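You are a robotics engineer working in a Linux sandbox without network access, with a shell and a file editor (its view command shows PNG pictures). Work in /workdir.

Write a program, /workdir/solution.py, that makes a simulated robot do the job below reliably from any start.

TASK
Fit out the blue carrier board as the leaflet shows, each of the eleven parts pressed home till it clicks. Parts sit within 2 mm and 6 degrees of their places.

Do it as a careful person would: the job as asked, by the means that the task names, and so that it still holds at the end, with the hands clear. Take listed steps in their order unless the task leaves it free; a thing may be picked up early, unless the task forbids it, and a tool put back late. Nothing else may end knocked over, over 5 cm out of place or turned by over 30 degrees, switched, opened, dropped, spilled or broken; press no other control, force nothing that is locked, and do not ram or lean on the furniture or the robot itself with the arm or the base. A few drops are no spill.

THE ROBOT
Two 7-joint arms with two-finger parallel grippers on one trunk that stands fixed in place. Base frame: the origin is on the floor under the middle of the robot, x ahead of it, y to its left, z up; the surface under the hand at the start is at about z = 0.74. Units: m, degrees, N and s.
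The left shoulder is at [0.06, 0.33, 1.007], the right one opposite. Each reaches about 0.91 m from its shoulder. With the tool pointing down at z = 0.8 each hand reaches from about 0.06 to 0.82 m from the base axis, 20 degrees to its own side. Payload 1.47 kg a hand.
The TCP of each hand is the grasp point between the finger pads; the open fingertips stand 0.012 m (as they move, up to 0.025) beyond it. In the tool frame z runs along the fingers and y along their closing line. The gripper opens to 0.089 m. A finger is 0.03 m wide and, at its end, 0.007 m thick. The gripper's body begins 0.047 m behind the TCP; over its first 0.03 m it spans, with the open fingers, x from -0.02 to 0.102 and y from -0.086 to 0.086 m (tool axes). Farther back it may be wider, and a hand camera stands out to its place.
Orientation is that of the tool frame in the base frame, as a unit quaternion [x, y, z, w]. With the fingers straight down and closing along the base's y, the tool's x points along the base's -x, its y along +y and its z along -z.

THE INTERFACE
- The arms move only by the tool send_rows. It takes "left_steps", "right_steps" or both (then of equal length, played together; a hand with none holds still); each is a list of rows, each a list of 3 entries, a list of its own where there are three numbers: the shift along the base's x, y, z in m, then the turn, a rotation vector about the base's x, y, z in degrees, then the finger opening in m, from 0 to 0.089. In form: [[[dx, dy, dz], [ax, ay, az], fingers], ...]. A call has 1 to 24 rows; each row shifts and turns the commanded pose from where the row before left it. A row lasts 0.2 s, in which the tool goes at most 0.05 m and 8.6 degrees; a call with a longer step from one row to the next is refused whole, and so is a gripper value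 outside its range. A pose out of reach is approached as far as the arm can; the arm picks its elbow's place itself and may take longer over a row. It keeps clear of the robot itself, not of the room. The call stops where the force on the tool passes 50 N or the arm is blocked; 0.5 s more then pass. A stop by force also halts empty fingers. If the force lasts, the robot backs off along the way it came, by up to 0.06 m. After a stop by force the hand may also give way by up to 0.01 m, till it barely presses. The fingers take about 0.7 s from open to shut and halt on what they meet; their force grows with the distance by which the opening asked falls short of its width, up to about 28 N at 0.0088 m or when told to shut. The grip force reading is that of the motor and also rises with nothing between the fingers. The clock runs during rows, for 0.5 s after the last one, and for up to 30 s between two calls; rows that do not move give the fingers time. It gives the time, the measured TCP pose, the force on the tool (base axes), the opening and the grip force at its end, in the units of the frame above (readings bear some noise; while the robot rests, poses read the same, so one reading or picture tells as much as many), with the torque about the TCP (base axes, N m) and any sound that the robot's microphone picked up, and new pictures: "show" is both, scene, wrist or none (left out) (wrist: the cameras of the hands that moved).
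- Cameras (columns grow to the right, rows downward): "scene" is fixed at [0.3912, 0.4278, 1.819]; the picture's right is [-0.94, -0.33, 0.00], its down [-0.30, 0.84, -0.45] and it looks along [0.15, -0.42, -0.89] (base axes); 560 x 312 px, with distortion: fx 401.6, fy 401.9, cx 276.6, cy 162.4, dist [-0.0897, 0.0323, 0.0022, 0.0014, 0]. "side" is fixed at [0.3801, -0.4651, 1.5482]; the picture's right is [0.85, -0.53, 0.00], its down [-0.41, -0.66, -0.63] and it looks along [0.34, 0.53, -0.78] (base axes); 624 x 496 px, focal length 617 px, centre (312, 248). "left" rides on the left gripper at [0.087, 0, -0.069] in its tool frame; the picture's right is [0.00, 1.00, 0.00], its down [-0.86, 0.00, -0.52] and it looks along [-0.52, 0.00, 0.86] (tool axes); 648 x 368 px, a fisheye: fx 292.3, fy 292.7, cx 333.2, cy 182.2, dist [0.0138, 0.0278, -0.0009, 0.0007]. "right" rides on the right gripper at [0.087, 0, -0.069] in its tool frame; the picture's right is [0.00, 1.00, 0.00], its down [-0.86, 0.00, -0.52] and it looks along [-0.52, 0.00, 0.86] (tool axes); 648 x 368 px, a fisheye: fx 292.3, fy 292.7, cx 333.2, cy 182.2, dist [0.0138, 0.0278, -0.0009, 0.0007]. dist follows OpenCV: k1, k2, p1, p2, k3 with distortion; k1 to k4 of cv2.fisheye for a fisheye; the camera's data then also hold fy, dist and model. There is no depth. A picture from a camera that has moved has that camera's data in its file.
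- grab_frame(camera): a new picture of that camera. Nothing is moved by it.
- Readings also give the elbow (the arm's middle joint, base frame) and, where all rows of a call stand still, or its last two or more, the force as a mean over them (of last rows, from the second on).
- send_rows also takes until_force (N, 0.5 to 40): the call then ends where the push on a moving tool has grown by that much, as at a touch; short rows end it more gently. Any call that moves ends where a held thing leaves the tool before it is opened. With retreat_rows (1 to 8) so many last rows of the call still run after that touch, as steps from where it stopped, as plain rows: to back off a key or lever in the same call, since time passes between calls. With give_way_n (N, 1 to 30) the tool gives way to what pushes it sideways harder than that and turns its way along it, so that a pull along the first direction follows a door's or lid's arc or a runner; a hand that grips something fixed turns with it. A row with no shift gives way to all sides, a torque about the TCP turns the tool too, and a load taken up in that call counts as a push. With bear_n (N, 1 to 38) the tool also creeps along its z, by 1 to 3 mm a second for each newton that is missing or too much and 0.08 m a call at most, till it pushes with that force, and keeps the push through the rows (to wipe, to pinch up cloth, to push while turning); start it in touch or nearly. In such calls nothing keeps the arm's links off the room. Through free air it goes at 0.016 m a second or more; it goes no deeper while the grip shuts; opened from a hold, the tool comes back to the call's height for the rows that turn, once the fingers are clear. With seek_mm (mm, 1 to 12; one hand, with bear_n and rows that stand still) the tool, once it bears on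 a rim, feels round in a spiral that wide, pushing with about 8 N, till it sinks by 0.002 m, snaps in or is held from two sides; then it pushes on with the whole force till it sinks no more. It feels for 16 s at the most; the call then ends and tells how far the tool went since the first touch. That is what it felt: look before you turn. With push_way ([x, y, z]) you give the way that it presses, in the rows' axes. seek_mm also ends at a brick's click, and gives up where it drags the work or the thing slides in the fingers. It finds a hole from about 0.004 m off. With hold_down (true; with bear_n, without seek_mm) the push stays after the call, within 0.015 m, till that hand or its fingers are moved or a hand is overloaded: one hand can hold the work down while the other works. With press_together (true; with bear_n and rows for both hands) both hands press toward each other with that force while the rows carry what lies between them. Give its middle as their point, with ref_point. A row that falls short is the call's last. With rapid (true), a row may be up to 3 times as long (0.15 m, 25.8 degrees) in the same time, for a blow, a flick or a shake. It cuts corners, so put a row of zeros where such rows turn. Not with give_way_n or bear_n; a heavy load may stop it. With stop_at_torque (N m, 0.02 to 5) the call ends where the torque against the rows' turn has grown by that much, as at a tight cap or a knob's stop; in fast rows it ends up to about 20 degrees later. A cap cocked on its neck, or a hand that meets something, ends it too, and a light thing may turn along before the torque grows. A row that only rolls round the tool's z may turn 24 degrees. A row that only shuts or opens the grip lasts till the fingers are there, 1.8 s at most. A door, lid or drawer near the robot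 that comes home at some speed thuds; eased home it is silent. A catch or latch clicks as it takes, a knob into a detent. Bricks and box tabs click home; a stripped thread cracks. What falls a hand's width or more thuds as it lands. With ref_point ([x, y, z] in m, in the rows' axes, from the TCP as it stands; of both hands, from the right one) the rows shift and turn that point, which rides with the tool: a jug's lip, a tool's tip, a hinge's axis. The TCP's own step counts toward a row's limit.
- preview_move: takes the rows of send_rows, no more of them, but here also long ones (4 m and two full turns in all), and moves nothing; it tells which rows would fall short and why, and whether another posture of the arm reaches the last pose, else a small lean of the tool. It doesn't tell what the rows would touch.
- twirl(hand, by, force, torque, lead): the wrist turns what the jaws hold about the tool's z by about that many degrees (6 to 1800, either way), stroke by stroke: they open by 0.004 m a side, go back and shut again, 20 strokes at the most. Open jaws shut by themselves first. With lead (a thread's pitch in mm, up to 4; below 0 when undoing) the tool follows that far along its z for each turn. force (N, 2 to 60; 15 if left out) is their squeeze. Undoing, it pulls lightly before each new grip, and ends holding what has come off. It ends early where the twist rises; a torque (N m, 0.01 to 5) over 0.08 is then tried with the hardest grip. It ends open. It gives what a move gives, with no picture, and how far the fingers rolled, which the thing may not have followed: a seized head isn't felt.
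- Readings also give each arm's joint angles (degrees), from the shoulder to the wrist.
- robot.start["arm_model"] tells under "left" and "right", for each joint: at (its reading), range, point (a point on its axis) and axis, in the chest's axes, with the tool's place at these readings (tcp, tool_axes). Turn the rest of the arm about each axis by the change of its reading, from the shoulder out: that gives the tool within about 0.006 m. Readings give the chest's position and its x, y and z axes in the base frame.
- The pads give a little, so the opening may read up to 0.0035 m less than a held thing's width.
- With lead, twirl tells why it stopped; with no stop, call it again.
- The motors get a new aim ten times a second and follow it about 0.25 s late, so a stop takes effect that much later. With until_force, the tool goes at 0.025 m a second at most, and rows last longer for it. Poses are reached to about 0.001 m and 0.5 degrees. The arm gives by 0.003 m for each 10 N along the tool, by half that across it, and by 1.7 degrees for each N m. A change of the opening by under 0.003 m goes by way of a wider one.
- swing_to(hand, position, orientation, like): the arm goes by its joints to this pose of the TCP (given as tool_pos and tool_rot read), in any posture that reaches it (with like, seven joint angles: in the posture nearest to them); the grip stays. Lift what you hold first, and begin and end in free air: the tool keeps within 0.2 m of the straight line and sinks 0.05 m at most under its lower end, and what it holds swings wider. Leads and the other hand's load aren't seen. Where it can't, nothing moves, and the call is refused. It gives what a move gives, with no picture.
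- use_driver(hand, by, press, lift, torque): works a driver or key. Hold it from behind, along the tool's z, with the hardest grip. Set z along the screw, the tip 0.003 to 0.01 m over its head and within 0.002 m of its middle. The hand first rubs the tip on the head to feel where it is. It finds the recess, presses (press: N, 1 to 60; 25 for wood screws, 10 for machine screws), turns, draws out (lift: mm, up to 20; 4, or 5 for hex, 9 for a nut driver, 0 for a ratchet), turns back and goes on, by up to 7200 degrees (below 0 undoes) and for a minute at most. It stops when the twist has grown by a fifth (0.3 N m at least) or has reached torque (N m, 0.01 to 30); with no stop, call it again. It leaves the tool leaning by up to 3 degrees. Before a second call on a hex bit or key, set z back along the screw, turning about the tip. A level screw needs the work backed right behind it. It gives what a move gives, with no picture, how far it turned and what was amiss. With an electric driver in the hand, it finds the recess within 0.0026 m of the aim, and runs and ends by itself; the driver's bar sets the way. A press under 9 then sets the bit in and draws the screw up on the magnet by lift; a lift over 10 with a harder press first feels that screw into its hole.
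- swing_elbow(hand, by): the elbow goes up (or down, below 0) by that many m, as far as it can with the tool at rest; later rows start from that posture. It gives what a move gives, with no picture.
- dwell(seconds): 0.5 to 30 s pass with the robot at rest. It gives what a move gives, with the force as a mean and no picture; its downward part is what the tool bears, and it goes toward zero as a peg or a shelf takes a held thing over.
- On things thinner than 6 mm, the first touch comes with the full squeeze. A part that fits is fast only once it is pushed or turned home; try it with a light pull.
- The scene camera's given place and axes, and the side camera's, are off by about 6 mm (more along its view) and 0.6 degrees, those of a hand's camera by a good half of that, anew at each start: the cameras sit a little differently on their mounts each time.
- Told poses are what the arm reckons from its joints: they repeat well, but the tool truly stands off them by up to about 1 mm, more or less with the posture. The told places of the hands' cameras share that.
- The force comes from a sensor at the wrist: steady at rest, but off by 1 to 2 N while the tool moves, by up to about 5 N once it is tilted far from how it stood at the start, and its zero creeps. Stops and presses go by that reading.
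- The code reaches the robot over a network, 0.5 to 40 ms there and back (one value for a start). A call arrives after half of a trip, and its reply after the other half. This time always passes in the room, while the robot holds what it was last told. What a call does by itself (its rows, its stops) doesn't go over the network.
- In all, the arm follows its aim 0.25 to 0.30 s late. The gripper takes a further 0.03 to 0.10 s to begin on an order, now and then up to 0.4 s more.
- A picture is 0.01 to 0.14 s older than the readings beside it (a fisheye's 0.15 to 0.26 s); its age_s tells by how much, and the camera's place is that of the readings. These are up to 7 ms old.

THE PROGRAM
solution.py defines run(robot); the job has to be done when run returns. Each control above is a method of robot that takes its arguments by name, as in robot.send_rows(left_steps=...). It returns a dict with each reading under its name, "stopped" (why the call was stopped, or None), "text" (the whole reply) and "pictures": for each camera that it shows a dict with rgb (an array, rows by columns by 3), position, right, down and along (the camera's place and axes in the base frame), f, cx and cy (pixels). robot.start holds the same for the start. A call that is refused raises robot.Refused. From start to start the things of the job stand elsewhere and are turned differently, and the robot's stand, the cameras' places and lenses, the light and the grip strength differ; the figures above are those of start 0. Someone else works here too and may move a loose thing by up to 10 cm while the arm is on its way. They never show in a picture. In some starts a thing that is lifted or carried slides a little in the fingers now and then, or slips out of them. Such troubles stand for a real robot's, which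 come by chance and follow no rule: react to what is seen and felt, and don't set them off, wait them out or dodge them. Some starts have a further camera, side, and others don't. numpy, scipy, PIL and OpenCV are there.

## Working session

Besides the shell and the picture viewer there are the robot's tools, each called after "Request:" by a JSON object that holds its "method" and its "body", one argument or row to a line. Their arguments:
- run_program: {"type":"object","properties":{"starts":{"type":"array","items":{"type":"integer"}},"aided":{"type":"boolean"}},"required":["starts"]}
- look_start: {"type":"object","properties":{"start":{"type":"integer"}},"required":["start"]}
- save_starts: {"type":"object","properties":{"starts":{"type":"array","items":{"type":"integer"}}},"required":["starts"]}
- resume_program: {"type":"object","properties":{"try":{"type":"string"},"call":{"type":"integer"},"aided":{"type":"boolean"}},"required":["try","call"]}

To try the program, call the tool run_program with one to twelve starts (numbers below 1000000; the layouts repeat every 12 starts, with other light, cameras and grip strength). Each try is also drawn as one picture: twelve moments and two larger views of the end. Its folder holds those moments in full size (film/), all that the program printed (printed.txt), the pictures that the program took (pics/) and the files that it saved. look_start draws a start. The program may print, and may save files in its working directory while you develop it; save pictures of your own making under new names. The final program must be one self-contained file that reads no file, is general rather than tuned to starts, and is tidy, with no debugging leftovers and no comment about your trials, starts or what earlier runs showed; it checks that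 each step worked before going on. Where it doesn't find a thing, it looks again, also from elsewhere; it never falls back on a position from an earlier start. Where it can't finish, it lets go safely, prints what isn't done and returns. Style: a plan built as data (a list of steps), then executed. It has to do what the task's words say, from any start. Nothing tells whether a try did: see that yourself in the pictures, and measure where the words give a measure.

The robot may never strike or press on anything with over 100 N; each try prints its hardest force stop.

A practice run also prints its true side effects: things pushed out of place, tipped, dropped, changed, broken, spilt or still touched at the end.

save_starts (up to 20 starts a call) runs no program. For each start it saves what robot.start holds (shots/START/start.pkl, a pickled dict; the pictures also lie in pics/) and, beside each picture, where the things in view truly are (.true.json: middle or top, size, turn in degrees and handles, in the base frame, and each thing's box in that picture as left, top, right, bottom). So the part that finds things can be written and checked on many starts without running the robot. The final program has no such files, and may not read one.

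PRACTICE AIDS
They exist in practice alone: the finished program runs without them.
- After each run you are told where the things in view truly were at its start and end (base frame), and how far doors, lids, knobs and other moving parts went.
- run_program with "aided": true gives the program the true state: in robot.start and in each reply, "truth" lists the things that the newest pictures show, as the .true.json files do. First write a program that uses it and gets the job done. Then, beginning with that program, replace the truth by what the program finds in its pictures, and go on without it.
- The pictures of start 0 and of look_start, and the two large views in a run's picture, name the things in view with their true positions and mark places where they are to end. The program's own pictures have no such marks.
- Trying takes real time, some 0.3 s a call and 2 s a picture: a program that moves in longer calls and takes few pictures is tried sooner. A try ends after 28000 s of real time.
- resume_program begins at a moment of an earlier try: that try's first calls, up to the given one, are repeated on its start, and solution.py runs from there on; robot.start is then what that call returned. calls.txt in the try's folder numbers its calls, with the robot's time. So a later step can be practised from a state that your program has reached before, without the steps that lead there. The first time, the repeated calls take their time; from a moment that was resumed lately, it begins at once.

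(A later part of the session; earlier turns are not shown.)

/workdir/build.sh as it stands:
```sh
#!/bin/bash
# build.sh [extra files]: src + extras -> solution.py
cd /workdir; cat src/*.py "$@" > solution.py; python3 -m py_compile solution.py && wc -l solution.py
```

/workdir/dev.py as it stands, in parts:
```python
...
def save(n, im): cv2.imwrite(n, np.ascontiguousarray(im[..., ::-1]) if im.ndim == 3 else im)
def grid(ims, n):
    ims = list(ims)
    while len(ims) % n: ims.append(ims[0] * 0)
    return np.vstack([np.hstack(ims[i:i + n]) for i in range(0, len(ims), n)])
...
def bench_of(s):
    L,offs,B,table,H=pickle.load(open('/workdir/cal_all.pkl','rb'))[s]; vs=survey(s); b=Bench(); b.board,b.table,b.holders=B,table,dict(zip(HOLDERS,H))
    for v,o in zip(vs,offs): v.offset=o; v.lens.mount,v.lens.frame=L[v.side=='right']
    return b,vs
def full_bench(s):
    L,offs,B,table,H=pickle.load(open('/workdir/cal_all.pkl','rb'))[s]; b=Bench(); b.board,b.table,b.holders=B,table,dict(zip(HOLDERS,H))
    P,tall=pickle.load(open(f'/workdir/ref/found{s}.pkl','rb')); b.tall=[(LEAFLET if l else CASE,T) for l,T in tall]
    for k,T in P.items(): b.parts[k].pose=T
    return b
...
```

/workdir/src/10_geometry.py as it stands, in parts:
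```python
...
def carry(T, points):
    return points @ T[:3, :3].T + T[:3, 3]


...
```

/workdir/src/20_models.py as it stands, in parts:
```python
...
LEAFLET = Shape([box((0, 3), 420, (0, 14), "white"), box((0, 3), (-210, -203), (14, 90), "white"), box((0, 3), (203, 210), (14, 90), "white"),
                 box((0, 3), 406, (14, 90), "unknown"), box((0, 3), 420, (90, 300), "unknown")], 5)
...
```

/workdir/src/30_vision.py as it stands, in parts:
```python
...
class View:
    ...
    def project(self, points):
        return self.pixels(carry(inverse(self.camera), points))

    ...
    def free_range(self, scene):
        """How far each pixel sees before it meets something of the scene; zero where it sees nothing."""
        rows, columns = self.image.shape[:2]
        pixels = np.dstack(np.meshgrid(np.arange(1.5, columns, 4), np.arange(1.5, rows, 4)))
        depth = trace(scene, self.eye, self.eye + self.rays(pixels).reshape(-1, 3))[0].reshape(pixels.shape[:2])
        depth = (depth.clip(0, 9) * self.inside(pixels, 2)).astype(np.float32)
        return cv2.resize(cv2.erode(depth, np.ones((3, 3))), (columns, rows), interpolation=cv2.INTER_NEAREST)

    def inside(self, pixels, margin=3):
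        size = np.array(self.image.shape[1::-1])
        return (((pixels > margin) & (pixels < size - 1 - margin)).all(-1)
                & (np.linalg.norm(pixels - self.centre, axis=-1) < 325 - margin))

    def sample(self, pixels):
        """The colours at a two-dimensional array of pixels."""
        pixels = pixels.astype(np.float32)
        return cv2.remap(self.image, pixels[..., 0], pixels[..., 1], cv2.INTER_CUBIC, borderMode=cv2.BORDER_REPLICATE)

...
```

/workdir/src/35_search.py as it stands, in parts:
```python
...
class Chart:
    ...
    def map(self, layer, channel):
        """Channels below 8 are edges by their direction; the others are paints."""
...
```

View /workdir/runs/019_start102/film.png

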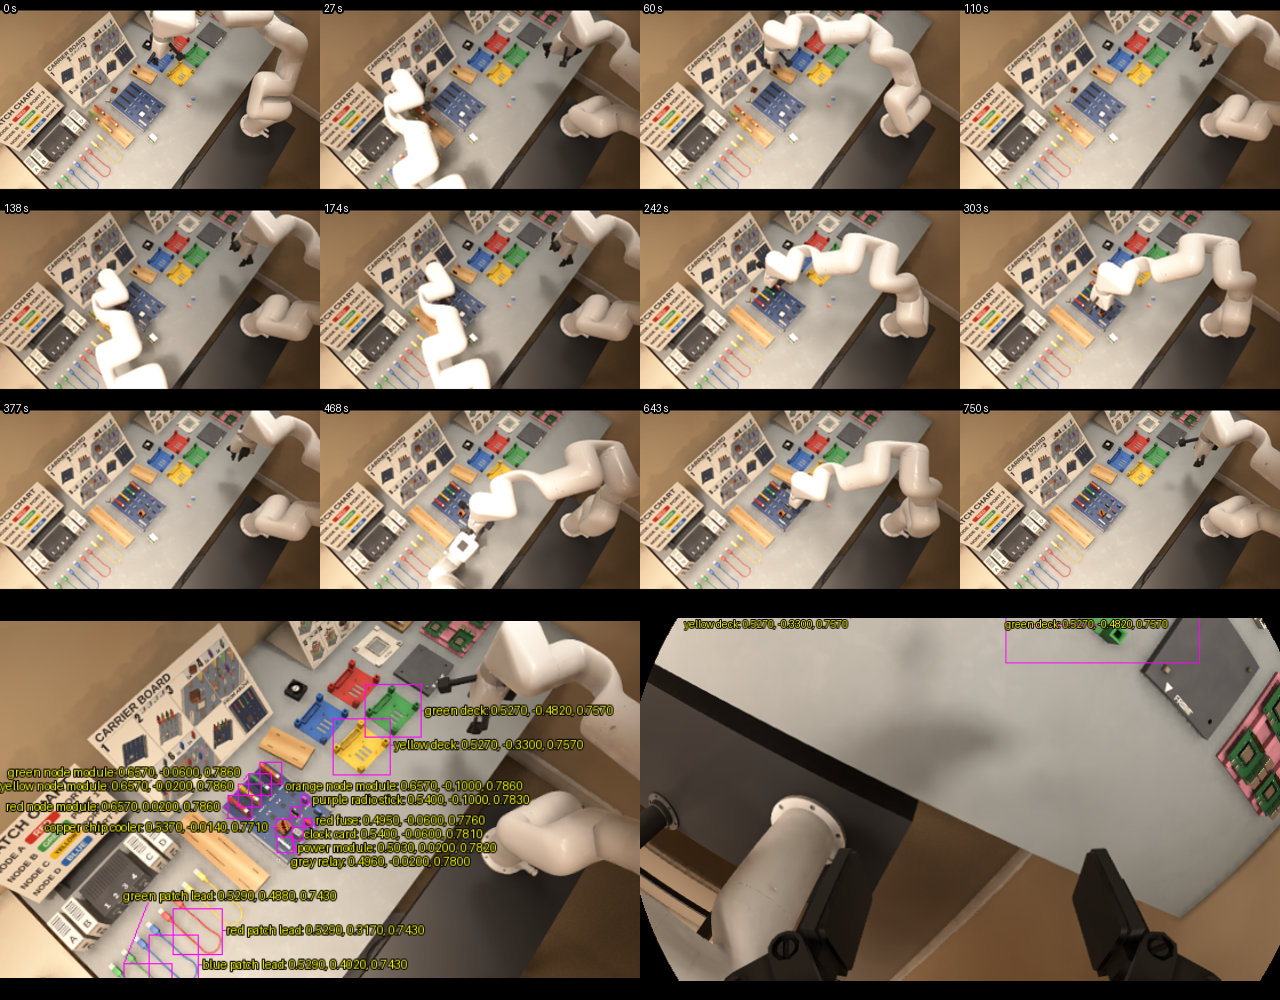

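```bash
cd /workdir && cat dev.py | head -120; ls runs; ls shots shots/1/pics
```

```text
import glob, pickle, sys, time, json
def load(upto='99'):
    return ''.join(open(f).read() for f in sorted(glob.glob('/workdir/src/*.py')) if f.split('/')[-1] < upto)
exec(compile(load(), 'src', 'exec'))
np.set_printoptions(precision=4, suppress=True, linewidth=170)
def save(n, im): cv2.imwrite(n, np.ascontiguousarray(im[..., ::-1]) if im.ndim == 3 else im)
def grid(ims, n):
    ims = list(ims)
    while len(ims) % n: ims.append(ims[0] * 0)
    return np.vstack([np.hstack(ims[i:i + n]) for i in range(0, len(ims), n)])
def overlay(v, items, centre=None, half=None, size=400, scene=None, gamma=0.75, dots=True):
    """items: (shape,T); crop about a world point with half-size in m"""
    if centre is None: o = np.zeros(2); k = size / 648; sh = (size, int(368 * k))
    else:
        c = v.project(np.array(centre)); h = half / np.linalg.norm(v.eye - centre) * 292; o = c - h; k = size / (2 * h); sh = (size, size)
    im = cv2.warpAffine(v.image, np.array([[k, 0, -k * o[0]], [0, k, -k * o[1]]]), sh, flags=cv2.INTER_CUBIC)
    im = (255 * (im.clip(0, 255) / 255) ** gamma).astype(np.uint8)
    for s, T in items if dots else []:
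        ol = Outline(v, s, T, [x for x in (v.scene if scene is None else scene) if x[0] is not s])
        for p in (v.project(carry(T, ol.points)) - o) * k:
            cv2.circle(im, (int(p[0] * 16), int(p[1] * 16)), 16, (0, 255, 255), -1, cv2.LINE_AA, 4)
    return im
def refit_faces(obs, boxes, step, keyf=None, fixed=(), reach=2.0, prior=0.5):
    """obs: list of (view, T, scene); every distinct (axis, value, group) is one unknown; returns shifts in mm"""
    S = Shape(boxes, step); keys = {}; rows = []; rhs = []; W = []
    for v, T, scene in obs:
        ol = Outline(v, S, T, scene)
        if len(ol.points) < 4: continue
        loc = inverse(v.camera) @ T; ol.measure(loc, reach); e = ol.misfit(loc)
        J = [(ol.misfit(loc @ pose(a * 1e-5)) - e) * 100 for a in np.eye(3)]
        P = ol.points[:, None]
        on = (np.isclose(P, S.low, atol=1e-7) | np.isclose(P, S.high, atol=1e-7)) & (ol.ways[:, None] < .5)
        within = ((P > S.low - 1e-7) & (P < S.high + 1e-7)).all(2)
        bi = ((on.sum(2) == 2) & within).argmax(1)
        for n in range(len(e)):
            r = {}
            for a in range(3):
                if ol.ways[n, a] < .5:
                    k = ('xyz'[a], round(ol.points[n, a] * 1000, 2), keyf(bi[n]) if keyf and a < 2 else '')
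                    if k[:2] not in fixed: r[keys.setdefault(k, len(keys))] = J[a][n]
            rows.append(r); rhs.append(e[n]); W.append(ol.weights[n])
    A = np.zeros((len(rows), len(keys)), np.float32)
    for i, r in enumerate(rows):
        for k, x in r.items(): A[i, k] = x
    e = np.array(rhs); W = np.array(W); x = np.zeros(len(keys))
    for _ in range(8):
        w = W / (1 + ((e + A @ x) / 0.5) ** 2)
        x = -np.linalg.solve(A.T @ (A * w[:, None]) + np.eye(len(x)) / prior ** 2, A.T @ (w * e))
    return {k: (round(k[1] + x[i], 2), int((A[:, i] != 0) @ w)) for k, i in keys.items()}, np.median(np.abs(e + A @ x))
def show_faces(res, mn=8):
    G = {}
    for k, v in sorted(res[0].items(), key=lambda kv: (str(kv[0][2]), kv[0][0], kv[0][1])):
        if v[1] >= mn: G.setdefault((k[2], k[0]), []).append(f'{k[1]:g}>{v[0]:g}')
    for k, v in G.items(): print(k, ' '.join(v))
    print('median residual', res[1])
def calls(run):
    f = open((glob.glob(f'/workdir/runs/{run}/calls.pkl') or glob.glob(f'/workdir/runs/{run}*/calls.pkl'))[0], 'rb'); out = []
    try:
        while True: out.append(pickle.load(f))
    except (EOFError, pickle.UnpicklingError): return out
def truth(s):
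    T = {}
    for f in glob.glob(f'/workdir/shots/{s}/pics/*.true.json'):
        for t in json.load(open(f))['things']: T[t['name']] = t
    return T
def fit_pose(views, S, T, dev=spread(3,6), reaches=(8,5,3,2,1.5), rounds=2, scene=None):
    for r in range(rounds):
        ols=[Outline(v,S,T,v.scene+(scene or [])) for v in views]; C=[inverse(v.camera) for v in views]
        p=adjust(ols,lambda p:[c@nudged(T,p) for c in C],np.zeros(6),dev,reaches if r==0 else reaches[-2:])
        T=nudged(T,p)
    s=sum(o.support(c@T) for o,c in zip(ols,C))
    return T,s[0]/s[1]
def best_pose(views,S,t,lying,scene=None):
    out=[]
    for k in range(4):
        for f in ((1,-1) if lying else (0,)):
            R=spin(EZ,(t['yaw']+90*k)*DEG)@spin(EX,f*90*DEG)
            T=pose(np.array(t['centre'])-R@S.middle,R)
            out.append(fit_pose(views,S,T,scene=scene)+(k,f))
    return sorted(out,key=lambda o:-o[1])
def views_of(run):
    C=calls(run); M={'left':Lens(),'right':Lens()}; vs=[]; last=C[0][2]
    for i,c in enumerate(C):
        if c[0]=='grab_frame':
            side=c[1]['camera']; v=View(c[2]['pictures'][side],last[side+'_grip_width'],M[side]); v.side=side; v.call=i
            v.reading=pose(last[side+'_tool_pos'],Rotation.from_quat(last[side+'_tool_rot']).as_matrix()); vs.append(v)
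        elif isinstance(c[2],dict) and 'left_tool_pos' in c[2]: last=c[2]
    return vs
def survey(s): return views_of(f'00[67]_start{s}')
def true_of(T,name):
    k={'cooler':'copper chip cooler','radio':'purple radio stick','clock':'clock card','relay':'grey relay'}.get(name,name.replace(' module',' node module') if name!='power module' else name)
    return T.get(k)
def all_truth(s):
    T=truth(s)
    for c in calls(f'00[67]_start{s}'):
        for t in c[2].get('truth',[]): T[t['name']]=t
    return T
def bench_of(s):
    L,offs,B,table,H=pickle.load(open('/workdir/cal_all.pkl','rb'))[s]; vs=survey(s); b=Bench(); b.board,b.table,b.holders=B,table,dict(zip(HOLDERS,H))
    for v,o in zip(vs,offs): v.offset=o; v.lens.mount,v.lens.frame=L[v.side=='right']
    return b,vs
def full_bench(s):
    L,offs,B,table,H=pickle.load(open('/workdir/cal_all.pkl','rb'))[s]; b=Bench(); b.board,b.table,b.holders=B,table,dict(zip(HOLDERS,H))
    P,tall=pickle.load(open(f'/workdir/ref/found{s}.pkl','rb')); b.tall=[(LEAFLET if l else CASE,T) for l,T in tall]
    for k,T in P.items(): b.parts[k].pose=T
    return b
def topview(items,centre=(0.62,0),k=800,size=(420,520),label=''):
    im=np.full((size[0],size[1],3),200,np.uint8); cols=list(COLOURS.values()); polys=[]
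    for s,T in items:
        for c,p in zip(carry(T,s.corners).reshape(-1,8,3),s.paint): polys.append((c[:,2].max(),c,cols[p]))
    for _,c,col in sorted(polys,key=lambda e:e[0]):
        q=np.column_stack([size[1]/2-(c[:,1]-centre[1])*k,size[0]/2-(c[:,0]-centre[0])*k])
        cv2.fillConvexPoly(im,cv2.convexHull((q*16).astype(np.int32)),col,cv2.LINE_AA,4)
    cv2.putText(im,label,(5,20),0,0.6,(0,0,0),2); return im
PARTS=make_parts()
class Run:
    def __init__(s,run):
        s.dir=glob.glob(f'/workdir/runs/{run}*')[0]; s.all=calls(run); s.C=[c for c in s.all if isinstance(c[2],dict)]; s.F=[]
        try:
            f=open(s.dir+'/fits.pkl','rb')
002_start0
004_start8
005_start8
006_start1
006_start2
007_start0
007_start10
007_start11
007_start3
007_start4
007_start5
007_start6
007_start7
007_start8
007_start9
008_start8
009_start8
010_start8
011_start8
012_start8
013_start8
014_start8
015_start8
016_start0
016_start5
017_start0
017_start2
018_start11
018_start14
018_start4
018_start7
019_start100
019_start102
019_start97
019_start99
shots:
0
1
10
1001
1002
1003
11
12
13
14
17
2
23
24
29
3
4
5
500004
500005
6
7
8
9

shots/1/pics:
000_left.json
000_left.png
000_left.true.json
000_right.json
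000_right.png
000_right.true.json
000_scene.json
000_scene.png
000_scene.true.json
000_side.json
000_side.png
000_side.true.json
```

```bash
cd /workdir && sed -n 120,170p dev.py; cat > t_leaf.py <<'E'
from dev import *
ims=[]
for s in range(12):
    b,vs=bench_of(s); fb=full_bench(s)
    L=[T for sh,T in fb.tall if sh is LEAFLET]
    if not L: print(s,'no leaflet'); continue
    T=L[0]
    yy,zz=np.meshgrid(np.linspace(0.21,-0.21,420),np.linspace(0.3,0,300))
    P=carry(T,np.dstack([0*yy,yy,zz]))
    acc=np.zeros((300,420,3)); best=np.zeros((300,420))
    for v in vs:
        px=v.project(P); d=np.linalg.norm(P-v.eye,axis=2)
        fr=v.free_range(v.scene); ok=v.inside(px,4)
        ok&=cv2.remap(fr,px[...,0].astype(np.float32),px[...,1].astype(np.float32),cv2.INTER_NEAREST)>d
        w=ok*np.abs((P-v.eye)@T[:3,0])/d**3
        im=v.sample(px)*190/v.white
        acc[w>best]=im[w>best]; best=np.maximum(best,w)
    im=acc.clip(0,255).astype(np.uint8); cv2.putText(im,str(s),(5,20),0,.7,(255,0,0),2); ims.append(im)
save('v/a.png',grid(ims,4))
E
python3 t_leaf.py
```

```text
            f=open(s.dir+'/fits.pkl','rb')
            while True: s.F.append(pickle.load(f))
        except (EOFError,FileNotFoundError,pickle.UnpicklingError): pass
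    def shape(s,n,parts=None):
        if isinstance(n,str): return {'BOARD':BOARD,'LEAFLET':LEAFLET,'CASE':CASE}.get(n) or (parts or PARTS)[n].shape
        return list(HOLDERS)[n[1]] if n[0]=='HOLDER' else Shape([(a/MM,b/MM,list(COLOURS)[n[3][k]] if len(n)>3 else 'finger') for k,(a,b) in enumerate(zip(n[1],n[2]))],0)
    def scene(s,L,parts=None): return [(s.shape(n,parts),T) for n,T in L]
    def view(s,d):
        v=View(s.C[d['n']][2]['pictures'][d['side']],d['opening'],Lens(d['mount'],d['frame'])); v.offset=d['offset']; v.others=s.scene(d['others']); v.n=d['n']; v.side=d['side']; return v
    def views(s,f): return [s.view(d) for d in f['views']]
    def bench(s,f):
        b=Bench(); b.board,b.table=f['board'],f['table']
        for n,T in f['bench'][1:]:
            if n in('LEAFLET','CASE'): b.tall.append((s.shape(n),T))
            elif isinstance(n,str): b.parts[n].pose=T
            else: b.holders[s.shape(n)]=T
        return b
    def true(s,n,part,back=0):
        for c in s.C[n::-1][:back+1]:
            t=true_of({t['name']:t for t in c[2].get('truth',[])},part)
            if t: return t
```

View /workdir/v/a.png

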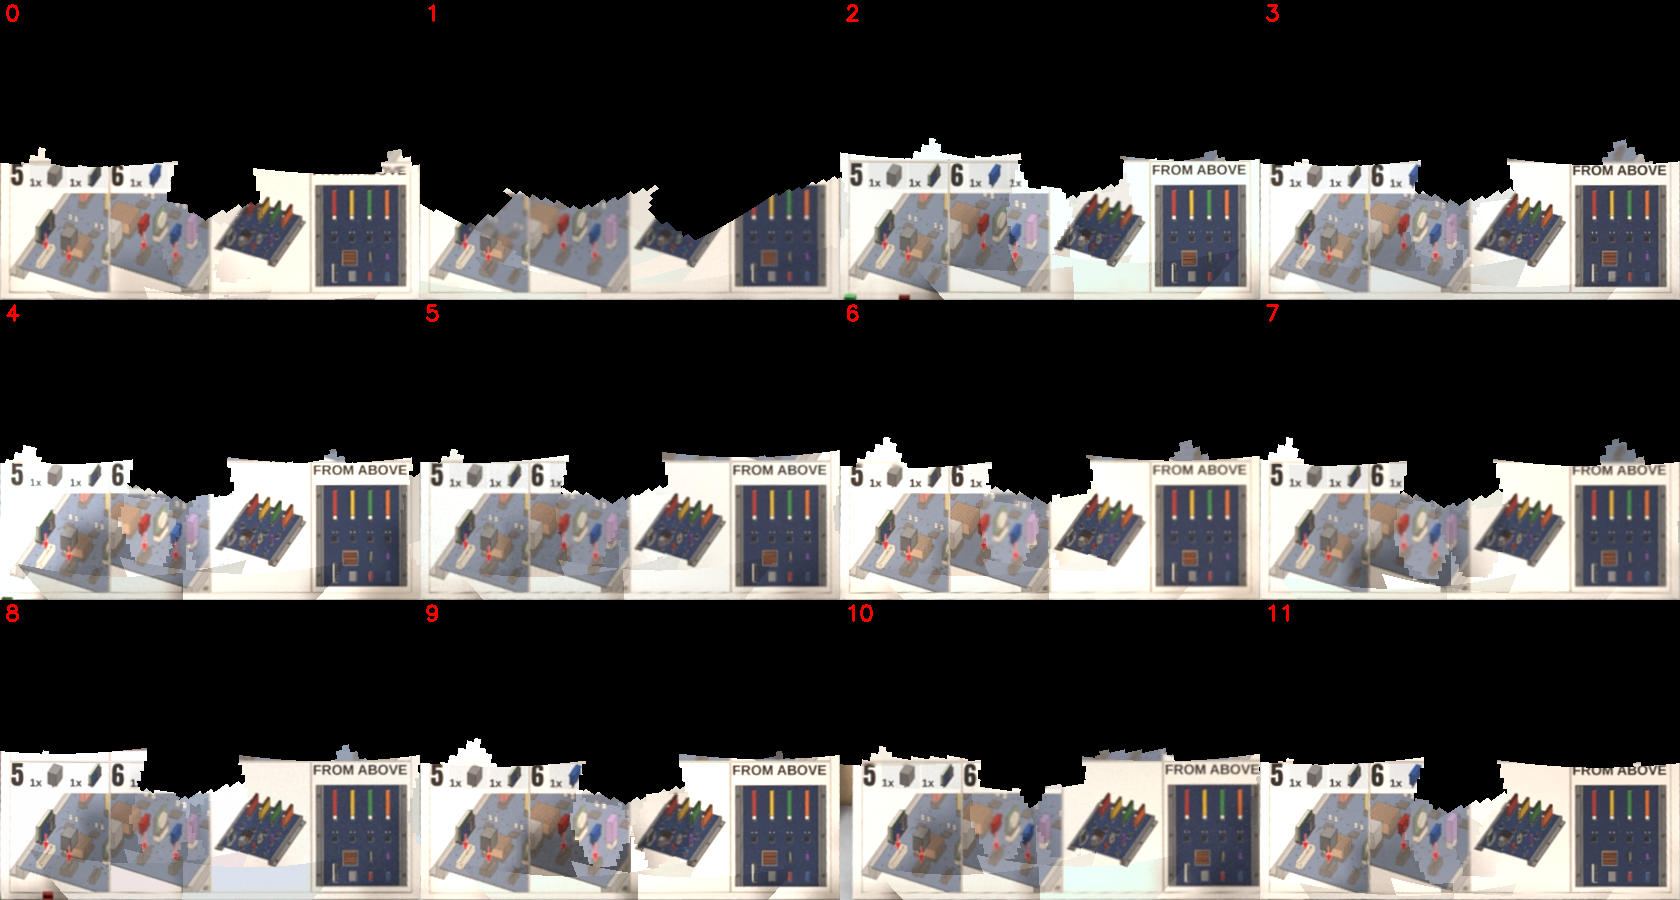

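```bash
cd /workdir && cat >> dev_tail.py <<'E'
import builtins as _bi
_LOG = []
def print(*a, **k):
    if not _LOG: _LOG.append(open('log.txt', 'w'))
    line = ' '.join(map(str, a)); _LOG[0].write(line + '\n'); _LOG[0].flush()
    if not line.startswith((' ', 'fit ', 'bring_out ', 'survey', 'check')) and ' True [' not in line: _bi.print(line)
E
./build.sh dev_tail.py
```

```text
1875 solution.py
```

Request:
{"method": "run_program", "body": {
  "starts": [101,104,105,106,108,110,103,107],
  "aided": true
}}

```text
start 101: the program ran to its end; ended at 1215 s after 813 calls; force stops 0; side effects: none; picture: runs/020_start101/film.png
truly, at the start (base frame, m): red node module middle [0.717, 0.053, 0.77], turned -90.0 degrees; yellow node module middle [0.622, 0.095, 0.77], turned -90.0 degrees; green node module middle [0.717, 0.095, 0.77], turned -90.0 degrees; orange node module middle [0.622, 0.053, 0.77], turned -90.0 degrees; clock card middle [0.669, -0.233, 0.765], turned -87.0 degrees; purple radio stick middle [0.671, -0.274, 0.767], turned -87.0 degrees; power module middle [0.585, 0.022, 0.752], turned -90.0 degrees; grey relay middle [0.35, -0.014, 0.748], turned 105.0 degrees; red fuse middle [0.396, -0.253, 0.743], turned 23.0 degrees; blue fuse middle [0.738, -0.078, 0.743], turned 151.0 degrees; copper chip cooler middle [0.433, -0.057, 0.749], turned -113.0 degrees; yellow patch lead middle [0.53, 0.183, 0.743]; module holder middle [0.624, 0.074, 0.747], turned -90.0 degrees; card holder middle [0.63, -0.256, 0.747], turned -87.0 degrees; yellow deck middle [0.527, -0.38, 0.757], turned -93.0 degrees; yellow patch plug middle [0.621, 0.161, 0.746], turned -90.0 degrees
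truly, at the end (base frame, m): red node module middle [0.657, -0.03, 0.787], turned -90.0 degrees; yellow node module middle [0.657, -0.07, 0.786], turned -90.0 degrees; green node module middle [0.657, -0.11, 0.786], turned -90.0 degrees; orange node module middle [0.657, -0.15, 0.787], turned -90.0 degrees; clock card middle [0.54, -0.11, 0.781], turned -90.0 degrees; purple radio stick middle [0.54, -0.15, 0.783], turned -90.0 degrees; power module middle [0.503, -0.03, 0.782], turned -90.0 degrees; grey relay middle [0.495, -0.07, 0.781], turned -90.0 degrees; red fuse middle [0.495, -0.11, 0.776], turned -90.0 degrees; blue fuse middle [0.495, -0.15, 0.776], turned -90.0 degrees; copper chip cooler middle [0.537, -0.064, 0.771], turned -90.0 degrees; green patch lead middle [0.529, 0.438, 0.743]; green deck middle [0.527, -0.532, 0.757], turned -92.0 degrees; yellow deck middle [0.527, -0.38, 0.757], turned -93.0 degrees; blue patch lead middle [0.529, 0.352, 0.743]; red patch lead middle [0.529, 0.267, 0.743]
the fingers did not get down to the power module
power module: 0.18 False [0.5853 0.0116 0.7451]
power module: 0.24 False [0.7609 0.0783 0.7451]
power module: 0.23 False [0.6445 0.0015 0.7594]
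power module: 0.27 False [0.418  0.0244 0.7442]
REFUSED swing_to it found no way there; nothing moved

start 104: the program ran to its end; ended at 708 s after 547 calls; force stops 0; side effects: none; picture: runs/020_start104/film.png
truly, at the start (base frame, m): red node module middle [0.717, 0.103, 0.77], turned -90.0 degrees; yellow node module middle [0.622, 0.145, 0.77], turned -90.0 degrees; green node module middle [0.717, 0.145, 0.77], turned -90.0 degrees; orange node module middle [0.622, 0.103, 0.77], turned -90.0 degrees; clock card middle [0.636, -0.192, 0.765], turned -98.0 degrees; purple radio stick middle [0.631, -0.233, 0.767], turned -98.0 degrees; power module middle [0.416, 0.126, 0.746], turned -17.0 degrees; grey relay middle [0.437, 0.025, 0.748], turned 132.0 degrees; red fuse middle [0.411, -0.141, 0.743], turned 59.0 degrees; blue fuse middle [0.387, -0.085, 0.743], turned -14.0 degrees; copper chip cooler middle [0.383, 0.049, 0.749], turned -21.0 degrees; card holder middle [0.594, -0.207, 0.747], turned -98.0 degrees; yellow deck middle [0.527, -0.33, 0.757], turned -93.0 degrees; blue deck middle [0.667, -0.33, 0.757], turned -87.0 degrees; yellow patch lead middle [0.53, 0.233, 0.743]; module holder middle [0.625, 0.124, 0.747], turned -90.0 degrees
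truly, at the end (base frame, m): red node module middle [0.657, 0.02, 0.786], turned -90.0 degrees; yellow node module middle [0.657, -0.02, 0.787], turned -90.0 degrees; green node module middle [0.657, -0.06, 0.786], turned -90.0 degrees; orange node module middle [0.657, -0.1, 0.786], turned -90.0 degrees; clock card middle [0.54, -0.06, 0.781], turned -90.0 degrees; purple radio stick middle [0.54, -0.1, 0.784], turned -90.0 degrees; power module middle [0.503, 0.02, 0.782], turned -90.0 degrees; grey relay middle [0.495, -0.02, 0.78], turned -90.0 degrees; red fuse middle [0.494, -0.06, 0.775], turned -90.0 degrees; blue fuse middle [0.495, -0.1, 0.775], turned -90.0 degrees; copper chip cooler middle [0.537, -0.014, 0.771], turned -90.0 degrees; green deck middle [0.527, -0.482, 0.757], turned -92.0 degrees; green patch lead middle [0.53, 0.488, 0.743]; blue patch lead middle [0.529, 0.402, 0.743]; yellow deck middle [0.527, -0.33, 0.757], turned -93.0 degrees; red patch lead middle [0.529, 0.317, 0.743]

start 105: the program ran to its end; ended at 831 s after 626 calls; force stops 0; side effects: none; picture: runs/020_start105/film.png
truly, at the start (base frame, m): red node module middle [0.702, 0.103, 0.77], turned -89.0 degrees; yellow node module middle [0.607, 0.144, 0.77], turned -89.0 degrees; green node module middle [0.702, 0.145, 0.77], turned -89.0 degrees; orange node module middle [0.607, 0.102, 0.77], turned -89.0 degrees; clock card middle [0.648, -0.19, 0.765], turned -92.0 degrees; purple radio stick middle [0.647, -0.231, 0.767], turned -92.0 degrees; power module middle [0.403, -0.066, 0.746], turned 8.0 degrees; grey relay middle [0.402, -0.005, 0.748], turned -42.0 degrees; red fuse middle [0.734, -0.137, 0.743], turned -110.0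 degrees; blue fuse middle [0.731, -0.199, 0.743], turned 97.0 degrees; copper chip cooler middle [0.492, -0.187, 0.749], turned -35.0 degrees; yellow patch lead middle [0.53, 0.233, 0.743]; red patch lead middle [0.529, 0.317, 0.743]; module holder middle [0.61, 0.123, 0.747], turned -89.0 degrees; yellow patch plug middle [0.621, 0.211, 0.746], turned -90.0 degrees; yellow patch plug middle [0.621, 0.254, 0.746], turned -90.0 degrees
truly, at the end (base frame, m): red node module middle [0.657, 0.02, 0.786], turned -90.0 degrees; yellow node module middle [0.657, -0.02, 0.787], turned -90.0 degrees; green node module middle [0.657, -0.06, 0.786], turned -90.0 degrees; orange node module middle [0.657, -0.1, 0.786], turned -90.0 degrees; clock card middle [0.54, -0.06, 0.781], turned -90.0 degrees; purple radio stick middle [0.54, -0.1, 0.783], turned -90.0 degrees; power module middle [0.503, 0.02, 0.782], turned -90.0 degrees; grey relay middle [0.495, -0.02, 0.781], turned -90.0 degrees; red fuse middle [0.495, -0.06, 0.775], turned 90.0 degrees; blue fuse middle [0.495, -0.1, 0.775], turned 90.0 degrees; copper chip cooler middle [0.537, -0.014, 0.771], turned 180.0 degrees; green deck middle [0.527, -0.482, 0.757], turned -92.0 degrees; green patch lead middle [0.529, 0.488, 0.743]; blue patch lead middle [0.529, 0.402, 0.743]; yellow deck middle [0.527, -0.33, 0.757], turned -93.0 degrees; red patch lead middle [0.529, 0.317, 0.743]

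start 106: the program ran to its end; ended at 771 s after 582 calls; force stops 0; side effects: none; picture: runs/020_start106/film.png
truly, at the start (base frame, m): red node module middle [0.709, 0.095, 0.77], turned -91.0 degrees; yellow node module middle [0.614, 0.138, 0.77], turned -91.0 degrees; green node module middle [0.709, 0.137, 0.77], turned -91.0 degrees; orange node module middle [0.614, 0.096, 0.77], turned -91.0 degrees; clock card middle [0.667, -0.178, 0.765], turned -85.0 degrees; purple radio stick middle [0.671, -0.22, 0.767], turned -85.0 degrees; power module middle [0.424, 0.066, 0.746], turned 19.0 degrees; grey relay middle [0.402, -0.073, 0.748], turned -56.0 degrees; red fuse middle [0.549, -0.232, 0.743], turned -129.0 degrees; blue fuse middle [0.744, -0.236, 0.743], turned 38.0 degrees; copper chip cooler middle [0.46, -0.226, 0.749], turned -4.0 degrees; yellow deck middle [0.527, -0.33, 0.757], turned -93.0 degrees; card holder middle [0.629, -0.202, 0.747], turned -85.0 degrees; yellow patch lead middle [0.53, 0.233, 0.743]; blue deck middle [0.667, -0.33, 0.757], turned -87.0 degrees; green deck middle [0.527, -0.482, 0.757], turned -92.0 degrees
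truly, at the end (base frame, m): red node module middle [0.657, 0.02, 0.786], turned -90.0 degrees; yellow node module middle [0.657, -0.02, 0.786], turned -90.0 degrees; green node module middle [0.657, -0.06, 0.786], turned -90.0 degrees; orange node module middle [0.657, -0.1, 0.786], turned -90.0 degrees; clock card middle [0.54, -0.06, 0.78], turned -90.0 degrees; purple radio stick middle [0.54, -0.1, 0.783], turned -90.0 degrees; power module middle [0.503, 0.02, 0.782], turned -90.0 degrees; grey relay middle [0.495, -0.02, 0.78], turned -90.0 degrees; red fuse middle [0.495, -0.06, 0.776], turned 90.0 degrees; blue fuse middle [0.495, -0.1, 0.776], turned 90.0 degrees; copper chip cooler middle [0.537, -0.014, 0.771], turned -90.0 degrees; green deck middle [0.527, -0.482, 0.757], turned -92.0 degrees; green patch lead middle [0.529, 0.488, 0.743]; blue patch lead middle [0.529, 0.402, 0.743]; yellow deck middle [0.527, -0.33, 0.757], turned -93.0 degrees; red patch lead middle [0.529, 0.317, 0.743]
REFUSED swing_to it found no way there; nothing moved

start 108: the program ran to its end; ended at 1169 s after 883 calls; force stops 0; side effects: none; picture: runs/020_start108/film.png
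truly, at the start (base frame, m): red node module middle [0.761, 0.15, 0.77], turned -89.0 degrees; yellow node module middle [0.665, 0.191, 0.77], turned -89.0 degrees; green node module middle [0.76, 0.192, 0.77], turned -89.0 degrees; orange node module middle [0.666, 0.149, 0.77], turned -89.0 degrees; clock card middle [0.717, -0.14, 0.765], turned -93.0 degrees; purple radio stick middle [0.715, -0.182, 0.767], turned -93.0 degrees; power module middle [0.793, -0.039, 0.746], turned 66.0 degrees; grey relay middle [0.691, 0.225, 0.748], turned 64.0 degrees; red fuse middle [0.482, -0.148, 0.743], turned -141.0 degrees; blue fuse middle [0.48, 0.028, 0.743], turned -51.0 degrees; copper chip cooler middle [0.454, 0.099, 0.749], turned -173.0 degrees; yellow deck middle [0.577, -0.28, 0.757], turned -93.0 degrees; card holder middle [0.676, -0.159, 0.747], turned -93.0 degrees; blue deck middle [0.717, -0.28, 0.757], turned -87.0 degrees; green deck middle [0.577, -0.432, 0.757], turned -92.0 degrees; red deck middle [0.717, -0.432, 0.757], turned -88.0 degrees
truly, at the end (base frame, m): red node module middle [0.707, 0.07, 0.786], turned -90.0 degrees; yellow node module middle [0.707, 0.03, 0.786], turned -90.0 degrees; green node module middle [0.707, -0.01, 0.786], turned -90.0 degrees; orange node module middle [0.707, -0.05, 0.786], turned -90.0 degrees; clock card middle [0.59, -0.01, 0.78], turned -90.0 degrees; purple radio stick middle [0.59, -0.05, 0.783], turned -90.0 degrees; power module middle [0.553, 0.07, 0.782], turned -90.0 degrees; grey relay middle [0.545, 0.03, 0.78], turned -90.0 degrees; red fuse middle [0.545, -0.01, 0.776], turned -90.0 degrees; blue fuse middle [0.545, -0.05, 0.775], turned 90.0 degrees; copper chip cooler middle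 [0.587, 0.036, 0.771], turned -90.0 degrees; blue patch lead middle [0.579, 0.452, 0.743]; green deck middle [0.577, -0.432, 0.757], turned -92.0 degrees; green patch lead middle [0.579, 0.538, 0.743]; red patch lead middle [0.579, 0.367, 0.743]; stack base middle [0.587, -0.61, 0.75], turned -90.0 degrees
the cooler is not where it was
the relay does not go home
relay: 0.28 False [0.384  0.0785 0.7509]

start 110: the program ran to its end; ended at 739 s after 566 calls; force stops 0; side effects: none; picture: runs/020_start110/film.png
truly, at the start (base frame, m): red node module middle [0.729, 0.15, 0.77], turned -91.0 degrees; yellow node module middle [0.634, 0.193, 0.77], turned -91.0 degrees; green node module middle [0.729, 0.192, 0.77], turned -91.0 degrees; orange node module middle [0.634, 0.151, 0.77], turned -91.0 degrees; clock card middle [0.654, -0.133, 0.765], turned -92.0 degrees; purple radio stick middle [0.653, -0.175, 0.767], turned -92.0 degrees; power module middle [0.435, 0.096, 0.746], turned 41.0 degrees; grey relay middle [0.405, -0.046, 0.748], turned -118.0 degrees; red fuse middle [0.501, -0.165, 0.743], turned 87.0 degrees; blue fuse middle [0.523, 0.115, 0.745], turned -90.0 degrees; copper chip cooler middle [0.743, -0.05, 0.749], turned 156.0 degrees; yellow deck middle [0.527, -0.28, 0.757], turned -93.0 degrees; card holder middle [0.613, -0.153, 0.747], turned -92.0 degrees; yellow patch lead middle [0.53, 0.283, 0.743]; red patch lead middle [0.529, 0.367, 0.743]; yellow patch plug middle [0.621, 0.261, 0.746], turned -90.0 degrees
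truly, at the end (base frame, m): red node module middle [0.657, 0.07, 0.786], turned -90.0 degrees; yellow node module middle [0.657, 0.03, 0.786], turned -90.0 degrees; green node module middle [0.657, -0.01, 0.787], turned -90.0 degrees; orange node module middle [0.657, -0.05, 0.786], turned -90.0 degrees; clock card middle [0.54, -0.01, 0.781], turned -90.0 degrees; purple radio stick middle [0.54, -0.05, 0.783], turned -90.0 degrees; power module middle [0.503, 0.07, 0.782], turned -90.0 degrees; grey relay middle [0.495, 0.03, 0.78], turned -90.0 degrees; red fuse middle [0.495, -0.01, 0.775], turned -90.0 degrees; blue fuse middle [0.494, -0.05, 0.776], turned -90.0 degrees; copper chip cooler middle [0.537, 0.036, 0.771], turned 90.0 degrees; green deck middle [0.527, -0.432, 0.757], turned -92.0 degrees; blue patch lead middle [0.529, 0.452, 0.743]; green patch lead middle [0.529, 0.538, 0.743]; red patch lead middle [0.529, 0.367, 0.743]; stack base middle [0.537, -0.61, 0.75], turned -90.0 degrees

start 103: the program ran to its end; ended at 884 s after 655 calls; force stops 0; side effects: none; picture: runs/020_start103/film.png
truly, at the start (base frame, m): red node module middle [0.694, 0.162, 0.77], turned -84.0 degrees; yellow node module middle [0.595, 0.195, 0.77], turned -84.0 degrees; green node module middle [0.689, 0.204, 0.77], turned -84.0 degrees; orange node module middle [0.599, 0.153, 0.77], turned -84.0 degrees; clock card middle [0.626, -0.143, 0.765], turned -91.0 degrees; purple radio stick middle [0.625, -0.184, 0.767], turned -91.0 degrees; power module middle [0.738, 0.055, 0.746], turned 155.0 degrees; grey relay middle [0.435, 0.082, 0.748], turned -6.0 degrees; red fuse middle [0.46, -0.026, 0.743], turned 53.0 degrees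; blue fuse middle [0.749, -0.079, 0.743], turned 60.0 degrees; copper chip cooler middle [0.428, -0.19, 0.749], turned 7.0 degrees; module holder middle [0.599, 0.174, 0.747], turned -84.0 degrees; yellow patch lead middle [0.53, 0.283, 0.743]; yellow deck middle [0.527, -0.28, 0.757], turned -93.0 degrees; yellow patch plug middle [0.621, 0.261, 0.746], turned -90.0 degrees; card holder middle [0.586, -0.163, 0.747], turned -91.0 degrees
truly, at the end (base frame, m): red node module middle [0.657, 0.07, 0.787], turned -90.0 degrees; yellow node module middle [0.657, 0.03, 0.787], turned -90.0 degrees; green node module middle [0.657, -0.01, 0.786], turned -90.0 degrees; orange node module middle [0.657, -0.05, 0.787], turned -90.0 degrees; clock card middle [0.54, -0.01, 0.78], turned -90.0 degrees; purple radio stick middle [0.54, -0.05, 0.783], turned -90.0 degrees; power module middle [0.503, 0.07, 0.782], turned -90.0 degrees; grey relay middle [0.495, 0.03, 0.78], turned -90.0 degrees; red fuse middle [0.495, -0.01, 0.775], turned -90.0 degrees; blue fuse middle [0.495, -0.05, 0.776], turned -90.0 degrees; copper chip cooler middle [0.537, 0.036, 0.771], turned 90.0 degrees; green deck middle [0.527, -0.432, 0.757], turned -92.0 degrees; blue patch lead middle [0.529, 0.452, 0.743]; green patch lead middle [0.529, 0.538, 0.743]; red patch lead middle [0.529, 0.367, 0.743]; stack base middle [0.537, -0.61, 0.75], turned -90.0 degrees
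REFUSED swing_to it found no way there; nothing moved

start 107: the program ran to its end; ended at 856 s after 647 calls; force stops 0; side effects: none; picture: runs/020_start107/film.png
truly, at the start (base frame, m): red node module middle [0.717, 0.103, 0.77], turned -90.0 degrees; yellow node module middle [0.622, 0.145, 0.77], turned -90.0 degrees; green node module middle [0.717, 0.145, 0.77], turned -90.0 degrees; orange node module middle [0.622, 0.103, 0.77], turned -90.0 degrees; clock card middle [0.714, -0.184, 0.765], turned -90.0 degrees; purple radio stick middle [0.714, -0.226, 0.767], turned -90.0 degrees; power module middle [0.666, 0.194, 0.75], turned -75.0 degrees; grey relay middle [0.419, 0.064, 0.748], turned 150.0 degrees; red fuse middle [0.414, -0.005, 0.743], turned 10.0 degrees; blue fuse middle [0.767, -0.067, 0.743], turned 122.0 degrees; copper chip cooler middle [0.428, -0.093, 0.749], turned 178.0 degrees; yellow patch plug middle [0.621, 0.211, 0.746], turned -89.0 degrees; yellow patch lead middle [0.53, 0.232, 0.743]; yellow patch plug middle [0.621, 0.254, 0.746], turned -90.0 degrees; red patch plug middle [0.621, 0.296, 0.746], turned -90.0 degrees; red patch lead middle [0.529, 0.317, 0.743]
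truly, at the end (base frame, m): red node module middle [0.657, 0.02, 0.786], turned -90.0 degrees; yellow node module middle [0.657, -0.02, 0.786], turned -90.0 degrees; green node module middle [0.657, -0.06, 0.786], turned -90.0 degrees; orange node module middle [0.657, -0.1, 0.787], turned -90.0 degrees; clock card middle [0.54, -0.06, 0.78], turned -90.0 degrees; purple radio stick middle [0.54, -0.1, 0.783], turned -90.0 degrees; power module middle [0.503, 0.02, 0.782], turned -90.0 degrees; grey relay middle [0.495, -0.02, 0.779], turned -90.0 degrees; red fuse middle [0.495, -0.06, 0.775], turned 90.0 degrees; blue fuse middle [0.495, -0.1, 0.775], turned -90.0 degrees; copper chip cooler middle [0.537, -0.014, 0.771], turned 90.0 degrees; green deck middle [0.527, -0.482, 0.757], turned -92.0 degrees; green patch lead middle [0.53, 0.488, 0.743]; blue patch lead middle [0.529, 0.402, 0.743]; yellow deck middle [0.527, -0.33, 0.757], turned -93.0 degrees; red patch lead middle [0.529, 0.317, 0.743]
the fingers did not get down to the power module
the power module slipped in the fingers
REFUSED swing_to it found no way there; nothing moved
```

```bash
cd /workdir; grep -n -i 'cooler' runs/020_start105/log.txt; sed -n '/^fit cooler/,/^fit radio/p' runs/020_start105/log.txt; cat t_show.py; python3 t_show.py 020_start105 cooler 0 9999
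```

```text
10:cooler: 0.28 True [ 0.4928 -0.1868  0.7578]
14:bring_out cooler
80:fit cooler
85:cooler: 0.28 True [0.3792 0.0738 0.7548]
96:  cooler seated: 0.32 0.31 [ 0.   0.  -0.8 -0.  -0.3 -0. ]
201:  cooler seated: 0.29 0.64 [ 0.   0.3  0.3  0.3  0.9 -0. ]
fit cooler
  [call 189 t 254 real 576]
  seen from above: 0.72 0.44 0.73 0.45 [  0.2  -0.5  -0.1  -0.9   0.9 179.7]
  right grip put_down 2.8 play 7 [ 0.1  0.6  0.3 -0.1 -0.   0.2]
  width 30.0 30.0 [ 0.3 -0.2  0.3]
cooler: 0.28 True [0.3792 0.0738 0.7548]
  seen from above: 0.78 0.66 0.78 0.67 [-0.6  1.6 -3.5  0.3  0.3  0.7]
  right grip hand_over 0.9 play 7 [-0.2 -0.3 -0.4 -0.  -0.  -0.1]
  width 30.0 30.0 [-0.5 -0.5 -0.1]
  in the giving hand: 0.37 0.81 [ 0.3 -0.4 -1.  -0.4 -0.1  0. ]
  left grip press_home 0.5 play 7 [-0.2  0.1 -0.3  0.  -0.1  0.3]
  width 30.0 30.0 [0.7 0.  0. ]
  face on: 0.87 0.90 [-0.6  0.   0.5  0.8  0.  -0. ]
  aim: board 0.66 [-0.3 -0.   0.4 -0.  -0.   0. ]
     [-0.2  0.2  1.3] [ 0.4  0.1  0.1 -0.1  0.  -0.1] [] 30.0
     [0.1 1.1 4.1] [-0.   0.6 -0.8 -0.3 -0.2 -0.3] ['heard: snap'] 30.0
  cooler seated: 0.32 0.31 [ 0.   0.  -0.8 -0.  -0.3 -0. ]
fit radio
"""t_show.py RUN part [first last]: recorded fits of a part with overlays"""
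exec(open('/workdir/dev.py').read())
R=Run(sys.argv[1]); nm=sys.argv[2]; a,z=map(int,sys.argv[3:5]) if len(sys.argv)>3 else (0,99999); ims=[]; by={}
for f in R.F:
    if f['part']==nm and a<=f['n']<=z: by[f['n'],f['kind']]=f
for (n,kind),f in list(by.items())[:int(sys.argv[5]) if len(sys.argv)>5 else 12]:
    T=f['got'] if f['got'] is not None else f.get('T'); S=PARTS[nm].shape
    if T is None: continue
    vs=R.views(f); vs=Bench.best_views(vs,S,T,[],1) or vs[:1]; t=R.true(n,nm,3)
    for dots in (0,1):
        im=overlay(vs[0],[(S,T)],carry(T,S.middle),S.radius*1.7,260,dots=dots); cv2.putText(im,f'{n} {kind} {f["edges"]:.2f} {f.get("colour",0):.2f}' if dots else '',(4,14),0,0.5,(255,0,0),1); ims.append(im)
    print(n,kind,'up',T[2,:3].round(2),'z',T[:3,2].round(2),'mid',(carry(T,S.middle)*1e3).round(1),t and (t['centre'],t['yaw'],t.get('tilt')))
save('v/a.png',grid(ims,6))
58 find up [-0.   -0.01 -1.  ] z [ 0.01  0.01 -1.  ] mid [ 492.8 -186.8  748.6] ([0.492, -0.187, 0.749], -35.0, 0)
194 glance up [ 0.01  0.   -1.  ] z [ 0.01 -0.01 -1.  ] mid [ 493.2 -187.4  748.7] ([0.492, -0.187, 0.749], -35.0, 0)
228 find up [-1.   -0.    0.01] z [-0.4   0.92  0.01] mid [375.5  82.  754.1] ([0.375, 0.082, 0.755], -74.0, 90)
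234 glance up [-1.    0.    0.01] z [-0.41  0.91  0.01] mid [375.9  81.  754.8] ([0.375, 0.082, 0.755], -74.0, 90)
249 hand_over up [-0. -0.  1.] z [-0.  0.  1.] mid [400.2 -15.2 918.4] ([0.4, -0.016, 0.92], -90.0, 0)
257 measure up [ 0.01 -0.    1.  ] z [-0.   -0.01  1.  ] mid [399.5 -15.3 919. ] ([0.399, -0.016, 0.92], -90.0, 0)
284 confirm up [ 0. -0.  1.] z [-0.  0.  1.] mid [537.8 -13.6 769.9] ([0.537, -0.014, 0.771], 180.0, 0)
623 confirm up [-0.02  0.    1.  ] z [ 0.02 -0.    1.  ] mid [538.  -13.4 771. ] ([0.537, -0.014, 0.771], 180.0, 0)
```

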